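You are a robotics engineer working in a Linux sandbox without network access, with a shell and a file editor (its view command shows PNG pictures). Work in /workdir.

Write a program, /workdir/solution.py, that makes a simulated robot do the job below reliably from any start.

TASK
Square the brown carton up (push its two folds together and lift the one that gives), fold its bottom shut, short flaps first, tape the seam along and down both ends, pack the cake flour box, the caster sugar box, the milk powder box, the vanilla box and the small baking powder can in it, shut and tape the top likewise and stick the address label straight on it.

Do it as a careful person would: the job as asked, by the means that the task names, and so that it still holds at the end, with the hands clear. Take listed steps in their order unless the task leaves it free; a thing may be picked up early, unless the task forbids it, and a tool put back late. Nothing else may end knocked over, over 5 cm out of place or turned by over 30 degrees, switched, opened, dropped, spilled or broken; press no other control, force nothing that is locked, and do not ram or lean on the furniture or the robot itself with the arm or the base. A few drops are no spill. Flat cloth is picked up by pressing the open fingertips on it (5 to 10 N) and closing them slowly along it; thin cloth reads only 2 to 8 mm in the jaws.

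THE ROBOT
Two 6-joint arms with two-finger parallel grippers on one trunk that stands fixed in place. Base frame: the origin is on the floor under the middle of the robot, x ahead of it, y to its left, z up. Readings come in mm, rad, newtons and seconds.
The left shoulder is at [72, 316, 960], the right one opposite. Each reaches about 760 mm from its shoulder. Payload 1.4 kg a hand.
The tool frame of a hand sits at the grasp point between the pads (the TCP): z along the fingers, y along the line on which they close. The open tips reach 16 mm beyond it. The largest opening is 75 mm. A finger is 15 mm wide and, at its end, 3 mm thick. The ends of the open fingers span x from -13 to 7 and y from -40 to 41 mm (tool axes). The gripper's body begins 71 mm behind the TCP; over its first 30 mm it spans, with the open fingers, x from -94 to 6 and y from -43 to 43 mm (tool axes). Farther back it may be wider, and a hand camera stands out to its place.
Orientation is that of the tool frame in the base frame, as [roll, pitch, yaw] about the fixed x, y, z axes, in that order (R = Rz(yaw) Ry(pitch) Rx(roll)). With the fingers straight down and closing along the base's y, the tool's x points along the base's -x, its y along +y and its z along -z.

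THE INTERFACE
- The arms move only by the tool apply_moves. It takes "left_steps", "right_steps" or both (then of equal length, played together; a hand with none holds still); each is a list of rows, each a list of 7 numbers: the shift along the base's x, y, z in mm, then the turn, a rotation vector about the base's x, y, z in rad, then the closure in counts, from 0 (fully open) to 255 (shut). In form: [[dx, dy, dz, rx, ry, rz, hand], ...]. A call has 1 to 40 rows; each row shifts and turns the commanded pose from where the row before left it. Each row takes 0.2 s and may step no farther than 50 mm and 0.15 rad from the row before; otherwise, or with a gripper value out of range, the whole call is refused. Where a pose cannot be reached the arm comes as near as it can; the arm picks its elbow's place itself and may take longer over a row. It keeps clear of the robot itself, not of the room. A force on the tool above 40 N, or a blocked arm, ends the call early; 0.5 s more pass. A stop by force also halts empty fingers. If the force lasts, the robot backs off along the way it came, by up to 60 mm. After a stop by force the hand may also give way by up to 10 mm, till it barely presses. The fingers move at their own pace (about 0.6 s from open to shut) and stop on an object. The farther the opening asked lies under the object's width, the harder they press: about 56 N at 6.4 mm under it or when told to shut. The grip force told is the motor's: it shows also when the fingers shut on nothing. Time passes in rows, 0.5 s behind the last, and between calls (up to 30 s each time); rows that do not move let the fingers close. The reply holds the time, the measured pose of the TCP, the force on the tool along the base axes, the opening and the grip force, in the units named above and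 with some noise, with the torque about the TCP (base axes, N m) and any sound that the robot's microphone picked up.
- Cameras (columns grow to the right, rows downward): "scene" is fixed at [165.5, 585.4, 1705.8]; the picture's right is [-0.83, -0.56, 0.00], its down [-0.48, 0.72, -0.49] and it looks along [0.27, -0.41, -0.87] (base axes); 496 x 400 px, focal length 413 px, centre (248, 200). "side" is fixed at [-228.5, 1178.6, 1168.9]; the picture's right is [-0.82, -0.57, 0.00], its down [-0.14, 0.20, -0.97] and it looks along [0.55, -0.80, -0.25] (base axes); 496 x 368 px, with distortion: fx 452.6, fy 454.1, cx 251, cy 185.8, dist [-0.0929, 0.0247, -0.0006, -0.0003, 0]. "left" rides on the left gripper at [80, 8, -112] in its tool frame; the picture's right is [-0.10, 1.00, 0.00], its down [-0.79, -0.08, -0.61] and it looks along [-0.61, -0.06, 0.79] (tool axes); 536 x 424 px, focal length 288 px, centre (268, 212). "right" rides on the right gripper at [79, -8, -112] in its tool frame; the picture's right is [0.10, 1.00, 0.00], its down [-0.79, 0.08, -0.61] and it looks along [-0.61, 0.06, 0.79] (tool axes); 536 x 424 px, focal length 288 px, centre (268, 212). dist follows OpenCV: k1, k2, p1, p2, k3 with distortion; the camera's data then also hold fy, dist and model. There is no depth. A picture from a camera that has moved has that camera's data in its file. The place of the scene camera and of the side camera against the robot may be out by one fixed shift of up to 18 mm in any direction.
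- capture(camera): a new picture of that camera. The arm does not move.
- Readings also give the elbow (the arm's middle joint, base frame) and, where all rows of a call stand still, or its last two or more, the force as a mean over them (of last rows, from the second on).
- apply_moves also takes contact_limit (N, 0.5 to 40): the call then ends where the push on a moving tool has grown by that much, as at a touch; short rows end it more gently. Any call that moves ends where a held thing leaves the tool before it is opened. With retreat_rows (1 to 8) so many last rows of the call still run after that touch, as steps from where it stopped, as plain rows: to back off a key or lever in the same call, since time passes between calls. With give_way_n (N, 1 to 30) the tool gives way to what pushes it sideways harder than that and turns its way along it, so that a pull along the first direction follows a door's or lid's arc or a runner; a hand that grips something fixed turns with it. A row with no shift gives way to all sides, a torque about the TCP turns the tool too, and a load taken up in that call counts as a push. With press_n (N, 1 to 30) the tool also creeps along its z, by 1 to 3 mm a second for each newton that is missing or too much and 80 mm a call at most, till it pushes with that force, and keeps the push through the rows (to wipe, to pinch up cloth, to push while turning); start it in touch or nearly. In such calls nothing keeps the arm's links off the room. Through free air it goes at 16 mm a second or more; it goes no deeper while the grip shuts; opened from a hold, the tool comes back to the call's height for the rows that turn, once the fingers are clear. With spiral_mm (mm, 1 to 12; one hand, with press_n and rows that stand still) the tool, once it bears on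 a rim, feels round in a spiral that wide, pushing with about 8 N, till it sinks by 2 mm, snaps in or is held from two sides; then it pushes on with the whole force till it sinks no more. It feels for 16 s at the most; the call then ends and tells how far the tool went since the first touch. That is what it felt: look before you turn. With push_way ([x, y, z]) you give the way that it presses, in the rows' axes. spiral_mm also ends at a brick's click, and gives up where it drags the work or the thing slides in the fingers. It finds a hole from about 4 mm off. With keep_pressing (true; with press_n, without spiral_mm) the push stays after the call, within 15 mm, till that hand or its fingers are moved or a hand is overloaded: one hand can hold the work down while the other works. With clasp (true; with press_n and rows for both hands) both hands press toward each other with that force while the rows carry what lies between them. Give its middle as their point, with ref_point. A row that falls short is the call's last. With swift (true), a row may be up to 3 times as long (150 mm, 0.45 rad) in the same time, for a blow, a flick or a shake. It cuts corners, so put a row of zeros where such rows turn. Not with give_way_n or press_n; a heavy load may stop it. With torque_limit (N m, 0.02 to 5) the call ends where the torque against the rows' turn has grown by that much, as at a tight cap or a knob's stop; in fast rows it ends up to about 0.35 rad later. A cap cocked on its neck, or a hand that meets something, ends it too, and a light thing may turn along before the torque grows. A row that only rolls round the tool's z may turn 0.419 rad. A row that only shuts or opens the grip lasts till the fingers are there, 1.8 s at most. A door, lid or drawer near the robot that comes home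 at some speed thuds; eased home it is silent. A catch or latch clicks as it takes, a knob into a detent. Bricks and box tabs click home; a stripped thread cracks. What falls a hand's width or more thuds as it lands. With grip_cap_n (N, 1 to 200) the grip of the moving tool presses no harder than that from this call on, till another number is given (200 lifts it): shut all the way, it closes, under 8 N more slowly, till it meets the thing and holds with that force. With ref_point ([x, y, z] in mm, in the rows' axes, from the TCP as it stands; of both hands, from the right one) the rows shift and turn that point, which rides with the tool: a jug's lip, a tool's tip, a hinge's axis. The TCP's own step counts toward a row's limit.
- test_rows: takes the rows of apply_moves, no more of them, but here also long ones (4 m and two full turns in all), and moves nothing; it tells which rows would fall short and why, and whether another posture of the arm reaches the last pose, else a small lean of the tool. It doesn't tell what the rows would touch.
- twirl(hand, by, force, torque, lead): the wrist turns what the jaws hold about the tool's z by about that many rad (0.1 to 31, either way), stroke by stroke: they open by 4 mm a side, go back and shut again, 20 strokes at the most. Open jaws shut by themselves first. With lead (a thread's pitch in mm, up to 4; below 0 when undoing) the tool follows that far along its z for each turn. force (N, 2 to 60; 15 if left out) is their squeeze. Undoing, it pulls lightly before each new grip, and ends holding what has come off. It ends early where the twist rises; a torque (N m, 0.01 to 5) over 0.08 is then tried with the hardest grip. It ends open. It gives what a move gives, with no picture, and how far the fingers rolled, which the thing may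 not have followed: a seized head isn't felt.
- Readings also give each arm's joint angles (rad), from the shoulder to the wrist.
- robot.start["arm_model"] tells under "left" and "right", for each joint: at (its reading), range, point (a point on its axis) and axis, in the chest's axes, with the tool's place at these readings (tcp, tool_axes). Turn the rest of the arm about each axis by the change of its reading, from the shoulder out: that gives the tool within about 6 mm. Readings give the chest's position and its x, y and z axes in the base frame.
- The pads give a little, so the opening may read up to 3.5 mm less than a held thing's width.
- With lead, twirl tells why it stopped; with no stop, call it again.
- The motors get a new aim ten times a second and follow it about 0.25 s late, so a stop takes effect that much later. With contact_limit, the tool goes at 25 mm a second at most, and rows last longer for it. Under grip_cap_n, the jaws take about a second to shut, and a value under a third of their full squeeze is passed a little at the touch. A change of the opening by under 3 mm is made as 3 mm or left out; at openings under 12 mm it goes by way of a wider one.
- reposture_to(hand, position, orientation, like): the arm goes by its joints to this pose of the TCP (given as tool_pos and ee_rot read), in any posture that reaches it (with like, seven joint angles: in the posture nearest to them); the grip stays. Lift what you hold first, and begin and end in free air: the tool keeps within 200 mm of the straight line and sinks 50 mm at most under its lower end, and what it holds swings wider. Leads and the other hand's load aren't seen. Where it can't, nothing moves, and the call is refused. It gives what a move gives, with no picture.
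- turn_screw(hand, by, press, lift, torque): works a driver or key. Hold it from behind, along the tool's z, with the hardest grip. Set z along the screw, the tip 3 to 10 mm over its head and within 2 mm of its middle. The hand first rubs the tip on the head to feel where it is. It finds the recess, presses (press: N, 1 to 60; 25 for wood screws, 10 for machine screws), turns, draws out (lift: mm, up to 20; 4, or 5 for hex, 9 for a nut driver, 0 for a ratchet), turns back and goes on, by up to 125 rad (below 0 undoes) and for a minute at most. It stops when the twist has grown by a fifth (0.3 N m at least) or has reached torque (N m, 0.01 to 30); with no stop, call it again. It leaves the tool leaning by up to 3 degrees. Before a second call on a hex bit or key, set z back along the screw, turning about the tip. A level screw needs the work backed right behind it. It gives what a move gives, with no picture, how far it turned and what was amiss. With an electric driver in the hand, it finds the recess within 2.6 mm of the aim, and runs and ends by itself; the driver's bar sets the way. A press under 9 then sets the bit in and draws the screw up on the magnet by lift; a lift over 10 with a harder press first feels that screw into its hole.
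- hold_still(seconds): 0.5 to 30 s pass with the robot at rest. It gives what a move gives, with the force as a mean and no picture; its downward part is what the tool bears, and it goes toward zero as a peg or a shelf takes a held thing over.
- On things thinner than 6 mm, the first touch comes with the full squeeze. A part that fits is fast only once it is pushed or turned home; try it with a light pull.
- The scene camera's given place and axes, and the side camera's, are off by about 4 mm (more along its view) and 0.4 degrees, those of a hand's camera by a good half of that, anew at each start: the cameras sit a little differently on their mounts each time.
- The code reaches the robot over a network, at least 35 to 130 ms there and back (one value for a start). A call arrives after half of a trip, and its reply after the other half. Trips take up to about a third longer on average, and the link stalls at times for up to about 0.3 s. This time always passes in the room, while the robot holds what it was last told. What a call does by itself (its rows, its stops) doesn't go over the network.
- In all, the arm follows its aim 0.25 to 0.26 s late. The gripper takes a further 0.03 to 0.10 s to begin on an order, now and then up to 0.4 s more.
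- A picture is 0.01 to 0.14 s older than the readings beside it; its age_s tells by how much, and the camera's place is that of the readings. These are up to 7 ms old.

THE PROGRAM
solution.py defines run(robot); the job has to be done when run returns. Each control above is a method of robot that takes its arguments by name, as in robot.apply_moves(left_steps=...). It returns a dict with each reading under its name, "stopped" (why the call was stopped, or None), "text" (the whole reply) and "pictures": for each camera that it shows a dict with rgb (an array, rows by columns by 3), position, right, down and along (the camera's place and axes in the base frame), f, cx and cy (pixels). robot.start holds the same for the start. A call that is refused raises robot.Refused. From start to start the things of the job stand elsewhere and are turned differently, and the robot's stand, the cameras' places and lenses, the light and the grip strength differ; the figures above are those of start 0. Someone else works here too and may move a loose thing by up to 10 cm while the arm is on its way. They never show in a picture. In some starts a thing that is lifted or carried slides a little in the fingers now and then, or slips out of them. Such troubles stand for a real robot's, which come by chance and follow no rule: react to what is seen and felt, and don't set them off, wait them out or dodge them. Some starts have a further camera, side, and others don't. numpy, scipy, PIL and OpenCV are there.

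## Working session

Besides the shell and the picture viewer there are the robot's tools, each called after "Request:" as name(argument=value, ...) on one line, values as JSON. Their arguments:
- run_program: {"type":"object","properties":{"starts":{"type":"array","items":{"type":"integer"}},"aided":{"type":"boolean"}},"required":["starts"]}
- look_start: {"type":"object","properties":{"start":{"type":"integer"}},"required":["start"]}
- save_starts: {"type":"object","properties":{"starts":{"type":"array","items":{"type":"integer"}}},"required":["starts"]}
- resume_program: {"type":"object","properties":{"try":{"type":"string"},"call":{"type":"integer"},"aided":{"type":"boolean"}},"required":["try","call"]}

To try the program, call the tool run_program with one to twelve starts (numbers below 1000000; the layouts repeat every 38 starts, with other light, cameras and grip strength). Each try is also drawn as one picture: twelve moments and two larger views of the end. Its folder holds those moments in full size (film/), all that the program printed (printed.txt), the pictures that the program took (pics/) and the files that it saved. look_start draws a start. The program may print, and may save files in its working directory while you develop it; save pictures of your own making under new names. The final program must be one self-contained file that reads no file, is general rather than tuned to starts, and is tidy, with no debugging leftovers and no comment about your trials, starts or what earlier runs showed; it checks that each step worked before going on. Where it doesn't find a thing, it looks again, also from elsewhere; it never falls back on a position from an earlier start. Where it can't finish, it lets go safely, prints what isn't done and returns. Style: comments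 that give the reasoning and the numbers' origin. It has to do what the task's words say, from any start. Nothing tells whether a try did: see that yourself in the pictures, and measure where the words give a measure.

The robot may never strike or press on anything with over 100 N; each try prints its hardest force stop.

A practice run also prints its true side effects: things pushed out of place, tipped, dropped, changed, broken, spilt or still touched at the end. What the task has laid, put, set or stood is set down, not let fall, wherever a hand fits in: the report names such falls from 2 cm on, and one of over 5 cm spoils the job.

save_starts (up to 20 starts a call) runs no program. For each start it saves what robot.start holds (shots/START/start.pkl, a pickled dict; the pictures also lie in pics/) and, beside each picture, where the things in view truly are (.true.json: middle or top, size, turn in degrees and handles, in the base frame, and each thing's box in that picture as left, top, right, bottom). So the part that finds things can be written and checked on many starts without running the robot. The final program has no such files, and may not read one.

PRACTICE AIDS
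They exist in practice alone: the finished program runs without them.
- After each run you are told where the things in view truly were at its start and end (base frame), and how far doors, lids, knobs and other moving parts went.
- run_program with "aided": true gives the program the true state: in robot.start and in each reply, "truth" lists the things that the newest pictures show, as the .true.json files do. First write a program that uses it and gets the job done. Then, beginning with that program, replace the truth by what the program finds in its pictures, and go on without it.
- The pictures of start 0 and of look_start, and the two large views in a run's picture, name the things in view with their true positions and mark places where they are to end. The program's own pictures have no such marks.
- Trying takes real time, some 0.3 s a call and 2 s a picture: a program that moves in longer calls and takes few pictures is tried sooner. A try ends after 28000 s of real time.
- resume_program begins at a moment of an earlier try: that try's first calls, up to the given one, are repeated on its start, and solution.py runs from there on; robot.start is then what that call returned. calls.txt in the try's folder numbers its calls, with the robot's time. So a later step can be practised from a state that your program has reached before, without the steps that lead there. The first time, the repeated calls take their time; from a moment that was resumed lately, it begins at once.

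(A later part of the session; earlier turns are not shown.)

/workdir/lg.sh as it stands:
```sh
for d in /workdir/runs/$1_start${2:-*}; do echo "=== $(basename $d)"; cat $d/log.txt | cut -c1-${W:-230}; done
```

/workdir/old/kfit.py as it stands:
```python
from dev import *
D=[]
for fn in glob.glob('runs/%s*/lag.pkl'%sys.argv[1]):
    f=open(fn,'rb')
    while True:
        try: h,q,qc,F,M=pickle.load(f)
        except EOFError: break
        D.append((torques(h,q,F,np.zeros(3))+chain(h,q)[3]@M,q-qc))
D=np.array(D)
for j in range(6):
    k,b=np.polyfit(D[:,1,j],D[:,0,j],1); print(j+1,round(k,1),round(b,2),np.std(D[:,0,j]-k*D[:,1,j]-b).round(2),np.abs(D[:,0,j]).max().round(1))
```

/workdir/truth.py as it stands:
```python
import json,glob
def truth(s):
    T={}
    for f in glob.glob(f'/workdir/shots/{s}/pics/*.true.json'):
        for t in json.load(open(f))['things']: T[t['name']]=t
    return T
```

```bash
cd /workdir && W=170 bash lg.sh 071 10; W=170 bash lg.sh 071 36;  W=170 bash lg.sh 071 17 | tail -12; cat src/c_calib.py | head -80
```

```text
=== 071_start10
frame [0.  2.2 0.4] can(-1,1) gun(-2,-1) flour(0,-0) sugar(-0,-0) powder(-0,0) vanilla(1,1) label(2,-2) carton(0,0)
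edge 336.2063710138476 views 20 carton (502,-68,746) az91 sk2 0,0,0,0
-- finding the things cpu 36s == ck1 call 34 t79
#49 release_gun:4 gun (591,-357,779) az-65 m0.92/1v 0s d(2,-3,2) yaw1.0 tilt0
-- readying the tape gun cpu 1s == ck2 call 50 t106
#65 find_lying:1 carton (478,-48,747) az99 sk2 0,0,0,0 m0.57/2v 1s d(0,-2,1) r(-0,-0,0.2) sk0 0,0,0,0
#95 find_lying:1 carton (476,45,820) az94 sk92 0,0,0,0 m0.61/2v 1s d(3,0,1) r(0,-0,0.5) sk0 -1,0,?,0
-- squaring the carton up cpu 4s == ck3 call 96 t192
#110 stand_up:18 carton (494,6,864) az109 sk89 -0,-1,-0,1 m0.57/2v 1s d(11,0,-2) r(-0,0,-1.0) sk2 -1,-1,-1,2 BAD
-- standing it up cpu 4s == ck4 call 111 t224
#123 fold_short_flaps:16 carton (493,9,864) az110 sk88 85,92,2,-5 m0.60/2v 2s d(4,-1,-2) r(-0,-0,-0.5) sk0 1,1,3,-3
#139 crease:29 carton (498,9,865) az111 sk88 88,92,41,-4 m0.57/2v 2s d(3,-0,-1) r(0,1,0.4) sk-0 0,1,2,-2
#155 crease:29 carton (500,10,864) az111 sk89 87,90,39,29 m0.54/2v 2s d(3,1,-2) r(-0,1,0.5) sk-0 0,-1,-1,-0
#167 flatten:14 carton (507,11,864) az110 sk89 86,89,41,47 m0.54/2v 1s d(2,0,-2) r(-0,1,0.1) sk0 -2,-2,-6,0
-- folding the bottom shut cpu 10s == ck5 call 168 t365
   ! 190 run_strip:14 heard: rip
   ! 194 run_strip:18 heard: rip
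   ! 195 run_strip:25 heard: rip
   ! 196 run_strip:25 heard: rip
   ! 199 run_strip:25 heard: rip
   ! 200 run_strip:26 heard: snap
#211 release_gun:4 gun (595,-360,779) az-65 m0.92/1v 0s d(1,-3,2) yaw0.8 tilt0
#215 tape_right_half:11 carton (507,12,863) az111 sk88 88,88,31,78 m0.54/2v 1s d(3,1,-3) r(-0,1,0.3) sk-0 -3,-3,-59,-13 BAD
#231 act:7 carton (502,11,866) az-142 sk89 89,88,91,89 m0.51/4v 6s d(2,-1,-1) r(-0,-0,-0.4) sk0 -1,-3,1,-1
#243 act:7 carton (510,8,863) az-74 sk89 88,88,77,67 m0.55/2v 2s d(4,-0,-3) r(-0,-1,0.0) sk0 -2,-3,-13,-23 BAD
   ! 264 run_strip:13 heard: rip
   ! 265 run_strip:14 heard: rip
   ! 266 run_strip:15 heard: rip
   ! 269 run_strip:18 heard: rip
   ! 270 run_strip:25 heard: rip
   ! 271 run_strip:25 heard: rip
   ! 274 run_strip:25 heard: rip
   ! 275 run_strip:26 heard: snap
#284 release_gun:4 gun (598,-354,779) az-64 m0.93/1v 0s d(1,-3,2) yaw0.3 tilt0
#288 tape_right_half:11 carton (511,10,863) az106 sk89 88,88,74,77 m0.53/2v 1s d(3,1,-3) r(-0,0,-0.1) sk0 -3,-2,-17,-13 BAD
-- taping the bottom cpu 17s == ck6 call 289 t597
#307 turn_over:28 carton (415,41,792) az99 sk91 0,1,2,-2 m0.62/2v 2s d(3,-1,-0) r(-0,1,-0.2) sk0 0,-1,1,-2
-- turning the carton over cpu 4s == ck7 call 308 t636
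#322 spread_long_flaps:14 carton (419,36,794) az91 sk91 -0,-1,-10,-9 m0.61/2v 1s d(1,-2,2) r(-1,1,-0.5) sk-0 -0,-2,1,-1
#334 splay_short_flaps:12 carton (432,39,793) az97 sk92 -14,-16,-11,-8 m0.60/2v 1s d(2,-0,1) r(-1,1,-0.3) sk1 1,-3,-0,0
While trying to splay the short flaps: a short flap is still in the way.
#339 look_again:1 carton (433,38,793) az96 sk92 -14,-16,-11,-8 m0.59/2v 1s d(3,-1,1) r(-1,1,-0.5) sk1 0,-3,0,-0
#351 splay_short_flaps:12 carton (432,40,795) az98 sk92 -14,-18,-11,-6 m0.55/2v 1s d(-1,2,3) r(-1,0,-0.1) sk1 4,-3,0,2
While trying to splay the short flaps: a short flap is still in the way.
#356 look_again:1 carton (436,38,794) az97 sk92 -17,-21,-11,-8 m0.59/2v 1s d(3,-1,1) r(-1,1,-0.5) sk1 0,-6,0,-0
#368 splay_short_flaps:12 carton (434,41,796) az97 sk92 -16,-21,-13,-6 m0.52/2v 1s d(1,3,4) r(-1,1,-0.9) sk0 3,-4,-2,2
#391 pack:13 carton (436,39,794) az97 sk92 -19,-20,-12,-8 m0.56/2v 1s d(2,-0,1) r(-1,1,-0.5) sk0 0,-3,-1,1
#398 act:7 carton (454,40,794) az130 sk92 -19,-20,-12,-8 m0.00/0v 1s  BAD
While trying to pack the caster sugar box: the left arm finds no free way to [ 298.   87. 1029.].
#406 attempt:8 sugar (552,297,760) az90 m0.73/1v 0s d(1,-2,-1) yaw0.6 tilt0
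   c 411 act:3 [19.] d(29,18,1) r(-1,0,5.0) sk0 0,-3,?,? the carton is not where it was
While trying to pack the caster sugar box: the carton is not where it was.
#419 attempt:8 sugar (552,297,760) az90 m0.73/1v 0s d(1,-2,-1) yaw0.7 tilt0
   c 424 act:3 [18.] d(29,18,1) r(-1,0,5.0) sk0 0,-3,?,? the carton is not where it was
While trying to pack the caster sugar box: the carton is not where it was.
#432 attempt:8 sugar (552,297,760) az90 m0.71/1v 0s d(1,-2,-1) yaw0.4 tilt0
FAILED packing Trouble('could not pack the caster sugar box') ['pack_goods:2310', 'attempt:1449']
=== 071_start36
frame [-17.7   0.9  -0.8] can(-3,-3) gun(-1,1) flour(0,-0) sugar(1,0) powder(0,-1) vanilla(-0,-1) label(0,1) carton(2,1)
edge 265.9862023528585 views 20 carton (406,15,747) az91 sk2 0,0,0,0
-- finding the things cpu 35s == ck1 call 34 t80
#49 release_gun:4 gun (496,-321,779) az-62 m0.92/1v 0s d(-1,-4,2) yaw0.5 tilt0
-- readying the tape gun cpu 0s == ck2 call 50 t106
   ! 60 open_folds:30 stopped in row 5 (right hand): the force on the tool passed its limit at 41 N (the readings are from after the stop); the commanded pose is now the 
While trying to square the carton up: stopped in row 5 (right hand): the force on the tool passed its limit at 41 N (the readings are from after the stop); the commanded 
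#69 find_lying:1 carton (405,16,746) az91 sk2 0,0,0,0 m0.60/2v 1s d(-3,1,0) r(-0,-0,0.0) sk0 0,0,0,0
   ! 79 open_folds:30 stopped in row 5 (right hand): the force on the tool passed its limit at 45 N (the readings are from after the stop); the commanded pose is now the 
While trying to square the carton up: stopped in row 5 (right hand): the force on the tool passed its limit at 45 N (the readings are from after the stop); the commanded 
#88 find_lying:1 carton (405,19,747) az90 sk2 0,0,0,0 m0.60/2v 1s d(-3,2,1) r(-0,0,-0.0) sk0 0,0,0,0
   ! 98 open_folds:30 stopped in row 5 (right hand): the force on the tool passed its limit at 50 N (the readings are from after the stop); the commanded pose is now the 
While trying to square the carton up: stopped in row 5 (right hand): the force on the tool passed its limit at 50 N (the readings are from after the stop); the commanded 
#107 find_lying:1 carton (405,19,748) az91 sk2 0,0,0,0 m0.59/2v 1s d(-3,2,1) r(-0,0,0.1) sk0 0,0,0,0
FAILED squaring the carton up Trouble('could not square the carton up') ['erect_carton:2393', 'attempt:1449']
-- standing it up cpu 6s == ck4 call 111 t222
   low fold_short_flaps:3 (26,) 0
#123 fold_short_flaps:16 carton (405,-18,866) az145 sk71 5,21,-0,-8 m0.53/2v 4s d(8,-1,0) r(0,-0,0.7) sk2 -3,4,1,-1
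While trying to fold the short flaps: a short flap is not folded.
#128 look_again:1 carton (402,-17,867) az145 sk70 9,17,-1,-8 m0.57/2v 1s d(5,0,1) r(-0,0,-0.0) sk0 -0,-0,1,-2
   low fold_short_flaps:3 (46,) -31
While trying to fold the short flaps: the hands have no room for the next step.
#133 look_again:1 carton (401,-17,867) az145 sk69 9,17,-1,-9 m0.57/2v 1s d(4,0,1) r(-1,0,0.2) sk0 -0,-1,0,-2
   low fold_short_flaps:3 (46,) -31
While trying to fold the short flaps: the hands have no room for the next step.
#138 look_again:1 carton (400,-17,867) az145 sk70 9,17,-1,-8 m0.58/2v 1s d(4,0,1) r(-1,0,0.0) sk0 0,-1,0,-2
FAILED folding the bottom shut Trouble('could not fold the short flaps') ['shut_bottom:2401', 'fold_shut:1835', 'attempt:1449']
# ----------------------------------------------------------------------------------------------
# Calibration: the joints' offsets, from how the same spots appear in pictures from many postures.
# ----------------------------------------------------------------------------------------------
def feature_tracks(views):
    """Spots seen in two or more pictures, as lists of (picture number, pixel)."""
    sift, matcher, found = cv2.SIFT_create(1200, contrastThreshold=0.015), cv2.BFMatcher(), []
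    for view in views:
        keys, marks = sift.detectAndCompute(cv2.cvtColor(view.rgb, cv2.COLOR_RGB2GRAY), view.free.astype(np.uint8))
        # OpenCV's SIFT reports places a quarter pixel too far right and down.
        found.append((np.array([k.pt for k in keys]).reshape(-1, 2) - 0.25, marks))
    parent = {}

    def root(item):
        while parent.setdefault(item, item) != item:
            item = parent[item]
        return item

    for i, a in enumerate(views):
        for j, b in enumerate(views[:i]):
            if min(len(found[i][0]), len(found[j][0])) < 12:
                continue
            pairs = np.array([(m.queryIdx, m.trainIdx) for m, second in matcher.knnMatch(found[i][1], found[j][1], k=2)
                              if m.distance < 0.75 * second.distance]).reshape(-1, 2)
            if len(pairs) < 10:
                continue
            flat_a, flat_b = (found[i][0][pairs[:, 0]] - a.centre) / a.f, (found[j][0][pairs[:, 1]] - b.centre) / b.f
            agree = cv2.findEssentialMat(flat_a, flat_b, np.eye(3), cv2.RANSAC, 0.99, 1 / a.f)[1]
            if agree is not None and agree.sum() >= 9:
                for m, n in pairs[agree.ravel() > 0]:
                    parent[root((i, m))] = root((j, n))
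    groups = {}
    for item in list(parent):
        groups.setdefault(root(item), []).append(item)
    return [[(i, found[i][0][k]) for i, k in group] for group in groups.values()
            if len({i for i, _ in group}) == len(group)]


def meeting_point(origins, directions):
    """The point nearest to several rays, and how well they fix it (0: parallel)."""
    d = directions / np.linalg.norm(directions, axis=1, keepdims=True)
    across = np.eye(3) - d[:, :, None] * d[:, None, :]
    total = across.sum(0)
    return np.linalg.solve(total + 1e-9 * np.eye(3), np.einsum("nij,nj->i", across, origins)), np.linalg.eigvalsh(total)[0]


def pixel_slopes(view, points):
    """How pixels move with their points (n, 2, 3) and with a shift and turn of the camera (n, 2, 6)."""
    lever = points - view.p
    local = lever @ view.R
    slope = np.zeros((len(points), 2, 3))
    slope[:, 0, 0] = slope[:, 1, 1] = 1
    slope[:, :, 2] = -local[:, :2] / local[:, 2:]
    slope = (view.f / local[:, 2])[:, None, None] * slope @ view.R.T
    return slope, np.concatenate([-slope, np.cross(slope, lever[:, None, :])], 2)


def camera_slopes(view):
    """How a hand camera shifts and turns with each joint (6, 6), and with its mount (6, 6)."""
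    _, R, points, axes = chain(view.hand, view.q)
    return np.hstack([np.cross(axes, view.p - points), axes]).T, np.kron(np.eye(2), R)


# Spread of the unknowns before any picture: joint offsets and play (measured over many postures), the
# gears' give, and the mount (the stated 2 mm and 0.25 degrees).
OFFSET_SPREAD = np.radians([0.6, 0.6, 0.6, 2.5, 2.5, 2.5])
PLAY_SPREAD = np.radians([0.18, 0.1, 0.1, 0.2, 0.2, 0.2])
ARM_SPREAD = np.r_[OFFSET_SPREAD, 0.5 * GEAR_GIVE, [1.5] * 3, np.radians([0.2] * 3)]


class Calibration:
    """Bundle adjustment over both arms' unknowns (18 each) and each picture's joint play (6)."""

    def __init__(self, arms, views):
        self.arms, self.views = arms, views
        self.values = np.zeros(36 + 6 * len(views))
        self.spread = np.r_[ARM_SPREAD, ARM_SPREAD, np.tile(PLAY_SPREAD, len(views))]
        self.apply()
        points, sightings = [], []
        for track in feature_tracks(views):
            origins = np.array([views[i].p for i, _ in track])
```

```bash
cd /workdir && for s in 10 36; do echo == $s; grep -E "open_folds" runs/071_start$s/moves.txt | head -24 | cut -c1-190; done
```

```text
== 10
66 open_folds:21  l[419 143 807] e[0 1 0] r[0 0 1] F[ 0 -1  3] w0.0 r[ 480 -250  812] e[1 0 3] r[ 0 -1  0] F[0 1 3] w7.9
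71 open_folds:22  l[412 136 764] e[0 1 2] r[0 0 1] F[ 1 -1  3] w0.0 r[ 469 -242  765] e[-1  1 -1] r[0 0 0] F[1 1 2] w7.9
74 open_folds:25  l[406 134 740] e[-6  0 -1] r[0 1 0] F[-6  4  8] w0.0 r[ 474 -244  747] e[ 5 -1  2] r[ 0 -1  0] F[-1  0  1] w7.9
75 open_folds:30  r[ 471 -224  745] e[ 5 -6  1] r[ 0 -1 -1] F[ 1 -3  0] w7.9
76 open_folds:35  l[407 133 739] e[0 0 3] r[0 0 0] F[-1  6  6] w0.0 r[ 473 -224  746] e[1 0 2] r[0 0 0] F[-2 -2  2] w7.6
77 open_folds:35  l[407 133 740] e[ 0 -1  3] r[-1 -1  0] F[-1 11  3] w0.0 r[ 473 -224  746] e[2 0 2] r[0 0 0] F[-1 -8  1] w7.3
78 open_folds:44  l[408 132 740] e[ 0 -1  2] r[-1 -1  0] F[-4 17  1] w0.0 r[ 473 -224  747] e[ 0  0 -4] r[0 0 0] F[  3 -15  -3] w6.9
79 open_folds:44  l[407 131 740] e[ 0 -2  3] r[-1 -1  0] F[-2 19  0] w0.0 r[ 471 -224  760] e[-1 -1 -5] r[0 1 0] F[  5 -19  -2] w6.6
80 open_folds:44  l[407 131 740] e[ 0 -2  2] r[-1  0  0] F[-3 17  0] w0.0 r[ 472 -211  803] e[1 0 1] r[1 0 0] F[  2 -15   3] w7.2
81 open_folds:44  l[408 132 740] e[ 0 -1  2] r[-1  0  0] F[0 7 1] w0.0 r[ 468 -180  849] e[2 1 2] r[1 0 0] F[ 1 -6  1] w7.6
82 open_folds:44  l[408 131 740] e[ 0 -1  2] r[-1  0  0] F[2 4 0] w0.0 r[ 460 -127  884] e[1 0 2] r[ 0 -1  0] F[ 1 -3 -1] w7.9
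83 open_folds:44  l[408 131 740] e[ 0 -1  2] r[-1  0  0] F[-1  4  0] w0.0 r[448 -49 891] e[2 1 2] r[0 0 0] F[-2 -4  2] w7.9
== 36
51 open_folds:21  l[366 211 803] e[-7  1 -4] r[1 2 0] F[0 1 2] w0.0 r[ 375 -190  805] e[-4 -4 -4] r[-1  1  0] F[ 0 -2  2] w8.1
56 open_folds:22  l[366 202 765] e[ 1 -2  2] r[0 0 0] F[1 0 2] w0.0 r[ 369 -177  766] e[-1  1 -1] r[0 0 0] F[ 1 -1  2] w8.1
59 open_folds:25  l[360 203 742] e[-5 -1  2] r[-1  1 -1] F[-5  4 10] w0.0 r[ 364 -177  745] e[-7  1  1] r[0 1 0] F[-4 -3  9] w7.8
60 open_folds:30  r[ 366 -176  746] e[0 0 0] r[0 0 0] F[-2 -3  6] w7.8
70 open_folds:21  l[358 205 804] e[-7  0  0] r[0 2 0] F[1 0 3] w0.0 r[ 363 -174  803] e[-6  2 -4] r[0 1 1] F[0 1 3] w8.1
75 open_folds:22  l[363 204 762] e[-1 -1  0] r[-1  0  0] F[ 0 -1  2] w0.0 r[ 367 -175  765] e[-3  1 -1] r[0 1 0] F[ 0 -1  3] w8.1
78 open_folds:25  l[358 204 742] e[-6 -1  2] r[-1  1  0] F[-4  3 11] w0.0 r[ 367 -176  745] e[-2  1  2] r[1 1 0] F[-5 -1  9] w7.8
79 open_folds:30  r[ 372 -167  746] e[0 0 0] r[0 0 0] F[-1  2  1] w7.8
89 open_folds:21  l[356 204 807] e[-10  -4   2] r[-2  3  0] F[ 0 -1  3] w0.0 r[ 363 -178  807] e[-5 -4 -2] r[0 1 0] F[0 0 2] w8.1
94 open_folds:22  l[357 208 761] e[-8  0 -1] r[0 2 0] F[1 0 1] w0.0 r[ 370 -174  767] e[1 0 0] r[0 0 0] F[1 0 2] w8.1
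97 open_folds:25  l[354 207 742] e[-12  -1   1] r[-1  2  0] F[-5  4 12] w0.0 r[ 365 -173  745] e[-4  0  1] r[0 1 0] F[-3 -3  7] w7.8
98 open_folds:30  r[ 369 -167  746] e[0 0 0] r[0 0 0] F[ 0 -1  2] w7.8
```

```bash
cd /workdir && for s in 5; do echo == $s; grep -E "run_strip|hold_shut" runs/071_start$s/moves.txt | cut -c1-150; grep -E "heard|tape_right" runs/071_start$s/log.txt | cut -c1-150; done; echo == 10;  grep -E "run_strip" runs/071_start10/moves.txt | cut -c1-150 | sed -e 's/l\[.*r\[/r[/' | head -0; grep -E "run_strip" runs/071_start10/moves.txt | cut -c1-150 | head -16
```

```text
== 5
164 hold_shut:10  l[395 143 988] e[ 0 -1 -1] r[0 0 0] F[1 1 2] w74.9
166 hold_shut:11  l[395 143 953] e[ 1  0 -1] r[ 0 -1 -1] F[1 0 3] w74.2
167 hold_shut:12  l[395 145 916] e[ 0  2 -2] r[ 1 -1 -1] F[ 0  0 20] w39.6
168 run_strip:10  r[514 -62 863] e[ 0 -4 -4] r[-1  0  0] F[ 1  1 -2] w22.0
171 run_strip:13  r[497 -30 861] e[-9  4 -5] r[1 1 1] F[ 6 -4 -6] w22.0 l[397 144 918] e[3 0 0] r[ 1 -1 -1] F[-2  3 20] w39.2
172 run_strip:14  r[495 -31 884] e[-10   4  -7] r[1 2 1] F[ 2 -6 -7] w22.0
173 run_strip:15  r[487 -11 931] e[ -5   2 -11] r[0 1 0] F[-1 -1 -8] w22.0 l[394 145 916] e[ 0  1 -2] r[ 1 -1 -1] F[ 0  0 21] w39.2
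175 run_strip:17  r[489 -18 933] e[-3 -4  9] r[ 0  0 -1] F[ 1  0 -1] w22.0
176 run_strip:18  r[482 -23 924] e[-10  -9  -4] r[-2  2 -1] F[-2 -2 -1] w22.0
177 run_strip:25  r[463  25 924] e[-16  -1  -4] r[0 2 1] F[-2 -3 -2] w22.0
178 run_strip:25  r[443  63 924] e[-14  -3  -4] r[-1  2  1] F[-3 -4 -3] w22.0
179 run_strip:22  l[378 179 957] e[ 5  2 -1] r[ 0 -2 -1] F[ 0  0 -3] w39.2
180 run_strip:23  l[326 473 971] e[-3  3 -1] r[ 1  0 -1] F[-2 -2 -2] w39.2
181 run_strip:25  r[409 121 925] e[-15   0  -3] r[0 2 1] F[-2 -4 -2] w22.0
182 run_strip:26  r[ 430  108 1033] e[ 0 -3  2] r[0 0 0] F[-1  0 -8] w22.0
212 hold_shut:10  l[393 149 963] e[ 0  3 -2] r[ 1  0 -1] F[1 0 3] w74.9
216 hold_shut:11  l[395 147 933] e[2 1 3] r[0 0 0] F[-1 -1  2] w43.2
217 hold_shut:12  l[393 148 918] e[ 1  3 -3] r[1 1 0] F[ 0  0 18] w40.0
218 run_strip:10  r[518 -60 861] e[ 1 -6 -8] r[-2  1  0] F[ 0  0 -1] w22.0
221 run_strip:13  r[499 -31 859] e[-4  2 -9] r[1 1 0] F[ 6 -5 -5] w22.0 l[394 146 918] e[ 1  1 -2] r[0 0 0] F[-1  3 19] w40.0
222 run_strip:14  r[501 -30 885] e[-3  3 -8] r[1 1 0] F[ 2 -5 -8] w22.0
223 run_strip:15  r[491  -7 932] e[  1   5 -12] r[1 1 0] F[ 0 -1 -8] w22.0 l[393 148 917] e[ 0  3 -3] r[0 1 0] F[ 1  0 19] w40.0
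225 run_strip:17  r[492 -12 938] e[ 1  0 12] r[ 0 -1  0] F[ 0 -1 -2] w22.0
226 run_strip:18  r[483 -18 926] e[-7 -7 -4] r[-1  2  0] F[-1 -1 -1] w22.0
227 run_strip:25  r[463  27 926] e[-12   1  -4] r[0 2 1] F[-4 -4 -2] w22.0
228 run_strip:25  r[442  64 926] e[-11  -2  -4] r[-1  2  1] F[-3 -4 -2] w22.0
229 run_strip:22  l[380 180 962] e[8 0 2] r[ 0 -1  0] F[-2 -2 -2] w40.3
230 run_strip:23  l[330 472 975] e[2 2 2] r[1 0 0] F[-3 -3 -3] w40.3
231 run_strip:25  r[410 120 926] e[-10  -1  -4] r[-1  1  1] F[-3 -5 -2] w22.0
232 run_strip:26  r[ 429  112 1034] e[4 1 2] r[ 0 -1  0] F[-1  0 -8] w22.0
287 hold_shut:10  l[418 154 961] e[ 1 -3 -3] r[-1  1  0] F[-3  0 -2] w74.9
291 hold_shut:11  l[416 157 933] e[0 0 3] r[0 0 0] F[1 0 2] w42.5
292 hold_shut:12  l[411 163 917] e[-6  6 -3] r[2 1 0] F[ 1  1 20] w39.6
293 run_strip:10  r[503 -68 862] e[ 0 -6 -6] r[-2  0  0] F[ 0  0 -1] w22.0
296 run_strip:13  r[492 -33 866] e[-3  5 -2] r[1 0 1] F[ 6 -5 -5] w22.0 l[412 162 918] e[-5  5 -3] r[2 1 0] F[-2  5 19] w39.6
297 run_strip:14  r[492 -33 890] e[-3  5 -3] r[1 0 1] F[ 2 -6 -8] w22.0
298 run_strip:15  r[487  -7 945] e[3 7 1] r[2 0 0] F[-4 -4 -6] w22.0 l[411 163 917] e[-5  6 -3] r[2 1 0] F[ 0  0 19] w39.6
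300 run_strip:17  r[485 -17 925] e[ 0 -2 -2] r[-1  0  0] F[ 0 -1 -1] w22.0
301 run_strip:18  r[484 -18 924] e[-1 -3 -6] r[-1  1  0] F[-2 -3 -2] w22.0
302 run_strip:25  r[468  25 924] e[-4  2 -7] r[0 1 1] F[-3 -4 -1] w22.0
303 run_strip:25  r[452  67 924] e[-3  2 -6] r[-1  1  1] F[-2 -5 -1] w22.0
304 run_strip:22  l[406 194 962] e[4 0 1] r[ 0 -1  0] F[ 0 -1 -2] w39.6
305 run_strip:23  l[328 472 973] e[-1  2  1] r[ 0  0 -1] F[ 0 -1 -2] w39.6
306 run_strip:25  r[428 130 924] e[-4  4 -6] r[0 1 1] F[-2 -5 -2] w22.0
307 run_strip:26  r[ 442  115 1024] e[ 5  0 -8] r[-1  1 -1] F[ 2  3 -5] w22.0
   ! 172 run_strip:14 heard: rip
   ! 177 run_strip:25 heard: snap, rip
   ! 179 run_strip:22 heard: snap, rip
   ! 182 run_strip:26 heard: snap
#197 tape_right_half:11 carton (439,72,864) az123 sk87 -20,88,80,79 m0.51/2v 1s d(2,-2,-2) r(0,2,1.0) sk-0 -110,-1,1,1 BAD
   ! 222 run_strip:14 heard: rip
   ! 226 run_strip:18 heard: rip
   ! 227 run_strip:25 heard: rip
   ! 228 run_strip:25 heard: rip
   ! 229 run_strip:22 heard: rip
   ! 232 run_strip:26 heard: snap
#247 tape_right_half:11 carton (440,76,863) az122 sk88 88,88,46,80 m0.49/2v 1s d(2,2,-3) r(0,0,0.0) sk0 -2,-2,-44,-10 BAD
   ! 296 run_strip:13 heard: rip
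   ! 297 run_strip:14 heard: rip
   ! 302 run_strip:25 heard: rip
   ! 303 run_strip:25 heard: rip
   ! 306 run_strip:25 heard: rip
   ! 307 run_strip:26 heard: snap
#322 tape_right_half:11 carton (450,80,863) az112 sk87 88,88,28,78 m0.50/2v 1s d(2,2,-3) r(-0,1,0.3) sk-0 -2,-2,-63,-13 BAD
== 10
186 run_strip:10  r[ 552 -136  857] e[-4 -6 -9] r[-2  1  0] F[ 0  0 -3] w21.8
189 run_strip:13  r[ 552 -108  861] e[ 2 -2 -5] r[ 1  0 -1] F[ 5 -6 -6] w21.8 l[477  88 915] e[ 0 -3 -3] r[ 0  0 -1] F[-2  2 19] w39.3
190 run_strip:14  r[ 552 -108  885] e[ 1 -3 -6] r[ 0  0 -1] F[ 2 -7 -8] w21.8
191 run_strip:15  r[538 -79 931] e[ -4   3 -11] r[1 1 0] F[ 0  0 -7] w21.8 l[477  91 914] e[ 0  0 -4] r[0 1 0] F[-1  0 18] w39.3
193 run_strip:17  r[540 -83 936] e[-2  0 11] r[ 0  0 -1] F[ 1 -1 -1] w21.8
194 run_strip:18  r[537 -85 932] e[-6 -3  3] r[0 1 0] F[-2 -2 -2] w21.8
195 run_strip:25  r[523 -40 932] e[-9  3  4] r[0 1 0] F[-3 -3  0] w21.8
196 run_strip:25  r[511   3 932] e[-8  3  4] r[0 1 0] F[-4 -3 -1] w21.8
197 run_strip:22  l[468 129 954] e[ 5  1 -4] r[0 0 0] F[-1  0 -2] w39.8
198 run_strip:23  l[330 469 970] e[ 1  0 -3] r[ 0  0 -1] F[3 2 2] w39.8
199 run_strip:25  r[488  66 933] e[-8  6  5] r[1 1 1] F[-3 -5 -2] w21.8
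200 run_strip:26  r[ 500   48 1032] e[ 0 -1  2] r[0 0 0] F[ 0  0 -8] w21.8
261 run_strip:10  r[ 545 -136  858] e[ -2   0 -11] r[-1  2  1] F[ 5  0 -6] w21.8
264 run_strip:13  r[ 540 -110  871] e[-1  1  2] r[0 0 0] F[ 5 -6 -5] w21.8 l[478  94 915] e[-5  3 -5] r[1 1 0] F[-1  3 20] w40.0
265 run_strip:14  r[ 542 -109  896] e[1 3 3] r[ 1 -1  0] F[ 2 -6 -9] w21.8
266 run_strip:15  r[536 -85 952] e[2 3 7] r[ 1 -1  0] F[-4 -2 -8] w21.8 l[478  96 914] e[-5  6 -6] r[2 2 0] F[-3  1 18] w40.0
```

```bash
cd /workdir && sed -n 170,176p runs/071_start5/calls.txt | cut -c1-400; ls runs/071_start5 | grep -v -E "^(loc|con)_" | head -30; cat kfit.py | head -30; du -sh runs; df -h /workdir | tail -1
```

```text
170 372.5 s apply_moves
171 374.7 s apply_moves
172 376.3 s apply_moves
173 380.9 s apply_moves
174 381.8 s apply_moves
175 383.2 s apply_moves
176 384.4 s apply_moves
calls.txt
ck_1.pkl
ck_2.pkl
ck_3.pkl
ck_4.pkl
ck_5.pkl
ck_6.pkl
ck_7.pkl
film
film.png
log.txt
moves.txt
pics
printed.txt
solution.py
survey_0033.pkl
2.7G	runs
/dev/vda        252G  5.0G   77G   7% /cat: kfit.py: No such file or directory
```

```bash
cd /workdir && grep -E "splay|spread" runs/071_start10/moves.txt | cut -c1-170 | head -16; grep -E "^(36[89]|3[789].) " runs/071_start10/moves.txt | cut -c1-170; grep -n "def splay" -A22 old/ex2.py | head -60
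```

```text
309 spread_long_flaps:10  l[473  59 938] e[ 2 -1  4] r[-1 -1  0] F[-6  1 -3] w0.0
310 spread_long_flaps:10  r[360  21 934] e[-4 -1 -2] r[-1  2 -1] F[0 0 1] w0.0
315 spread_long_flaps:11  l[509  55 889] e[  5 -10   4] r[-1 -2  0] F[-12  -1  -1] w0.0 r[329  24 884] e[ 1  7 -3] r[1 0 1] F[9 4 0] w0.0
317 spread_long_flaps:13  l[480  57 925] e[ 3 -4 -9] r[0 0 0] F[-1  1 -2] w0.0 r[359  26 926] e[ 2  4 -9] r[0 0 1] F[-1  0 -3] w0.0
318 spread_long_flaps:14  r[ 331  -79 1008] e[ 5  5 -6] r[ 0 -1  2] F[-1  0 -3] w0.0
319 spread_long_flaps:14  l[ 271   87 1014] e[ 1 -5  0] r[ 0  0 -1] F[ 2 -1  2] w0.0
323 splay_short_flaps:8  l[430 125 940] e[ 1  1 -4] r[0 0 0] F[-4  2 -2] w0.0 r[398 -51 937] e[ 1  0 -3] r[0 0 2] F[-2 -3 -1] w0.0
328 splay_short_flaps:9  l[427 171 880] e[  1 -22  11] r[-5  0 -1] F[ 1 -4  5] w0.0 r[420 -99 887] e[ 3 21 13] r[ 4 -1  1] F[1 4 5] w0.0
330 splay_short_flaps:11  l[433 141 936] e[ 5 -4  2] r[ 0 -1  0] F[-4  2 -1] w0.0 r[420 -69 939] e[4 2 1] r[ 1 -1 -1] F[-4 -3 -1] w0.0
331 splay_short_flaps:12  l[ 274   85 1017] e[ 0 -2  0] r[0 0 0] F[ 1 -2  2] w0.0 r[ 331  -87 1014] e[ 2  1 -2] r[ 0  1 -2] F[-1  0 -3] w0.0
340 splay_short_flaps:8  l[433 142 945] e[0 1 0] r[0 0 0] F[-4  2 -2] w0.0 r[437 -62 946] e[-2  2 -4] r[0 0 1] F[-5 -3 -2] w0.0
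345 splay_short_flaps:9  l[429 175 878] e[  5 -20  10] r[-4 -1 -1] F[ 3 -4  4] w0.0 r[447 -96 884] e[ 0 21 11] r[ 4 -1  1] F[2 5 4] w0.0
347 splay_short_flaps:11  l[437 143 935] e[ 5 -5  2] r[-1 -1  0] F[-5  1 -2] w0.0 r[447 -69 942] e[7 0 5] r[ 1 -1  0] F[-4 -3 -2] w0.0
348 splay_short_flaps:12  l[ 287   83 1014] e[ 0 -2 -1] r[0 1 0] F[ 2 -2  3] w0.0 r[ 344  -86 1017] e[3 0 2] r[ 1  0 -2] F[4 2 2] w0.0
357 splay_short_flaps:8  l[436 144 946] e[2 0 0] r[0 0 0] F[-5  2 -2] w0.0 r[443 -70 953] e[-1 -2  2] r[0 0 1] F[-4 -4 -2] w0.0
362 splay_short_flaps:9  l[427 177 877] e[  2 -18   9] r[-4 -1 -1] F[ 3 -4  4] w0.0 r[454 -98 883] e[ 2 19 10] r[ 4 -1  1] F[2 4 4] w0.0
369 take_good:12  l[621 291 826] e[-5  2  1] r[0 1 1] F[-8 -1 -1] w74.7 r[ 339 -474  973] e[ 0 -3 -3] r[-1  1 -1] F[ 4 -1  2] w0.0
373 take_good:13  l[629 287 801] e[ 1 -2  0] r[ 0  0 -1] F[1 0 2] w74.7
376 take_good:15  l[636 289 769] e[ 0  0 -1] r[0 0 0] F[-8 -1  0] w74.7
378 take_good:21  l[624 289 813] e[ -1   1 -12] r[0 1 1] F[ 0 -1 -3] w56.9
379 pack:5  l[425 -17 944] e[ -2  -2 -11] r[ 1  1 -1] F[ 5 -3  0] w56.9
383 pack:6  l[470 -11 807] e[4 0 7] r[ 0 -1  1] F[0 1 1] w56.9
385 pack:8  l[470  -8 777] e[-2  2  3] r[0 0 0] F[-3  2 -1] w56.9
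387 pack:11  l[430 -15 943] e[ 0  0 -2] r[0 0 0] F[-1  0 -1] w63.8
388 pack:13  l[ 288   89 1016] e[ 0  1 -2] r[ 0  0 -1] F[ 2 -1  2] w0.0 r[ 359  -94 1018] e[ 2 -1  0] r[ 0  0 -1] F[-4 -2 -2] w0.0
392 act:3  l[422 180 793] e[-1 -1 -3] r[0 1 0] F[-2 -1  2] w0.0 r[464 -98 796] e[ 1 -3  0] r[-1  0 -1] F[0 0 1] w0.0
396 act:4  l[430 158 801] e[4 1 5] r[ 0 -1  0] F[-1  2  2] w0.0 r[460 -73 793] e[ 1 -2 -3] r[0 1 0] F[ 4 -2 -1] w0.0
397 act:5  l[387 136 798] e[0 2 2] r[ 0 -1  1] F[-2  7  3] w0.0 r[535 -42 803] e[1 1 3] r[1 1 0] F[-2 -7  2] w0.0
398 act:6  l[370 155 796] e[-1  2  0] r[0 0 0] F[2 0 3] w0.0 r[553 -62 804] e[2 1 4] r[ 0 -1  0] F[-8  0  1] w0.0
399 relax:2  l[369 156 797] e[-1  2  1] r[0 0 0] F[ 1 -1  0] w0.0 r[553 -61 807] e[0 1 3] r[0 0 0] F[-1 -1  1] w0.0
103:def splay(r,c,deep=-62,hold=6):
104-    g=Long(c,BOTTOM)
105-    def P(phi,gap=0,up=0):
106-        o={}
107-        for h in SIDE:
108-            way,n=c.flap(BOTTOM,h,phi); R=leaning(h,g.along,np.interp(phi,(-110,0),(20,-8)),12 if h==LEFT else 26)
109-            o[h]=poke_pose(c.hinge(BOTTOM,h)+56*way-gap*n+up*Z-(0 if h==LEFT else 15)*g.out,-n,R)
110-        return o
111-    r.travel(P(0,24,50)); r.settle(*SIDE,tries=1); both(r,[P(0,20)],speed=100)
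112-    both(r,[P(f) for f in np.linspace(0,deep,8)],speed=90,wait=2); d=see(r,c,'splayed')
113-    r.link.hold_still(seconds=hold); both(r,[P(f) for f in np.linspace(deep,-25,3)[1:]]+[P(-25,25,30)],speed=90,wait=2)
114-    return see(r,d,'rest')
115-GOODS={'cake flour box':((110,55,40),-45,36,0),'caster sugar box':((90,50,35),-35,-37,0),'milk powder box':((70,45,30),59,-40,0),'vanilla box':((75,30,28),60,40,0),'small baking powder can':((50,50,40),-10,38,40)}
116-def place_plan(r,c,name,packed):
117-    size,s,y,z=GOODS[name]; g=Long(c,BOTTOM); best=(-99,); boxes=c.boxes()+packed
118-    for lean,pitch,off in product((10,12,14,18),range(-25,11,5),(0,) if 'can' in name else (0,12,22)):
119-        Q=rot(g.along,-np.sign(y)*lean); B=Q@np.column_stack([g.along,-g.out,Z]); edge=vec(0,np.sign(y)*size[1]/2,-size[2]/2)
120-        mid=c.p*[1,1,0]+s*g.along+y*g.out+(747+z+size[2]/2)*Z; mid=mid+(B@np.eye(3))@(-edge)+Q.T@B@edge
121-        T=rot(Y,pitch*-1)@frame(-Z,x=X); hold=(vec(off,0,size[2]/2-1),T); p,R=mid+B@hold[0],B@T
122-        if min(joints_for(LEFT,p+k*B[:,2],R)[1] for k in (0,185-z))<.08: continue
123-        gap=min(gaps(arm_balls(LEFT,joints_for(LEFT,p+k*B[:,2],R)[0],size[1]+6),boxes).min() for k in (0,25,50,80,110))
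124-        score=min(gap,8)-.1*off-.05*lean-.03*abs(pitch)
125-        if score>best[0]: best=(score,gap,lean,pitch,off,hold,(p,R),B[:,2])
```

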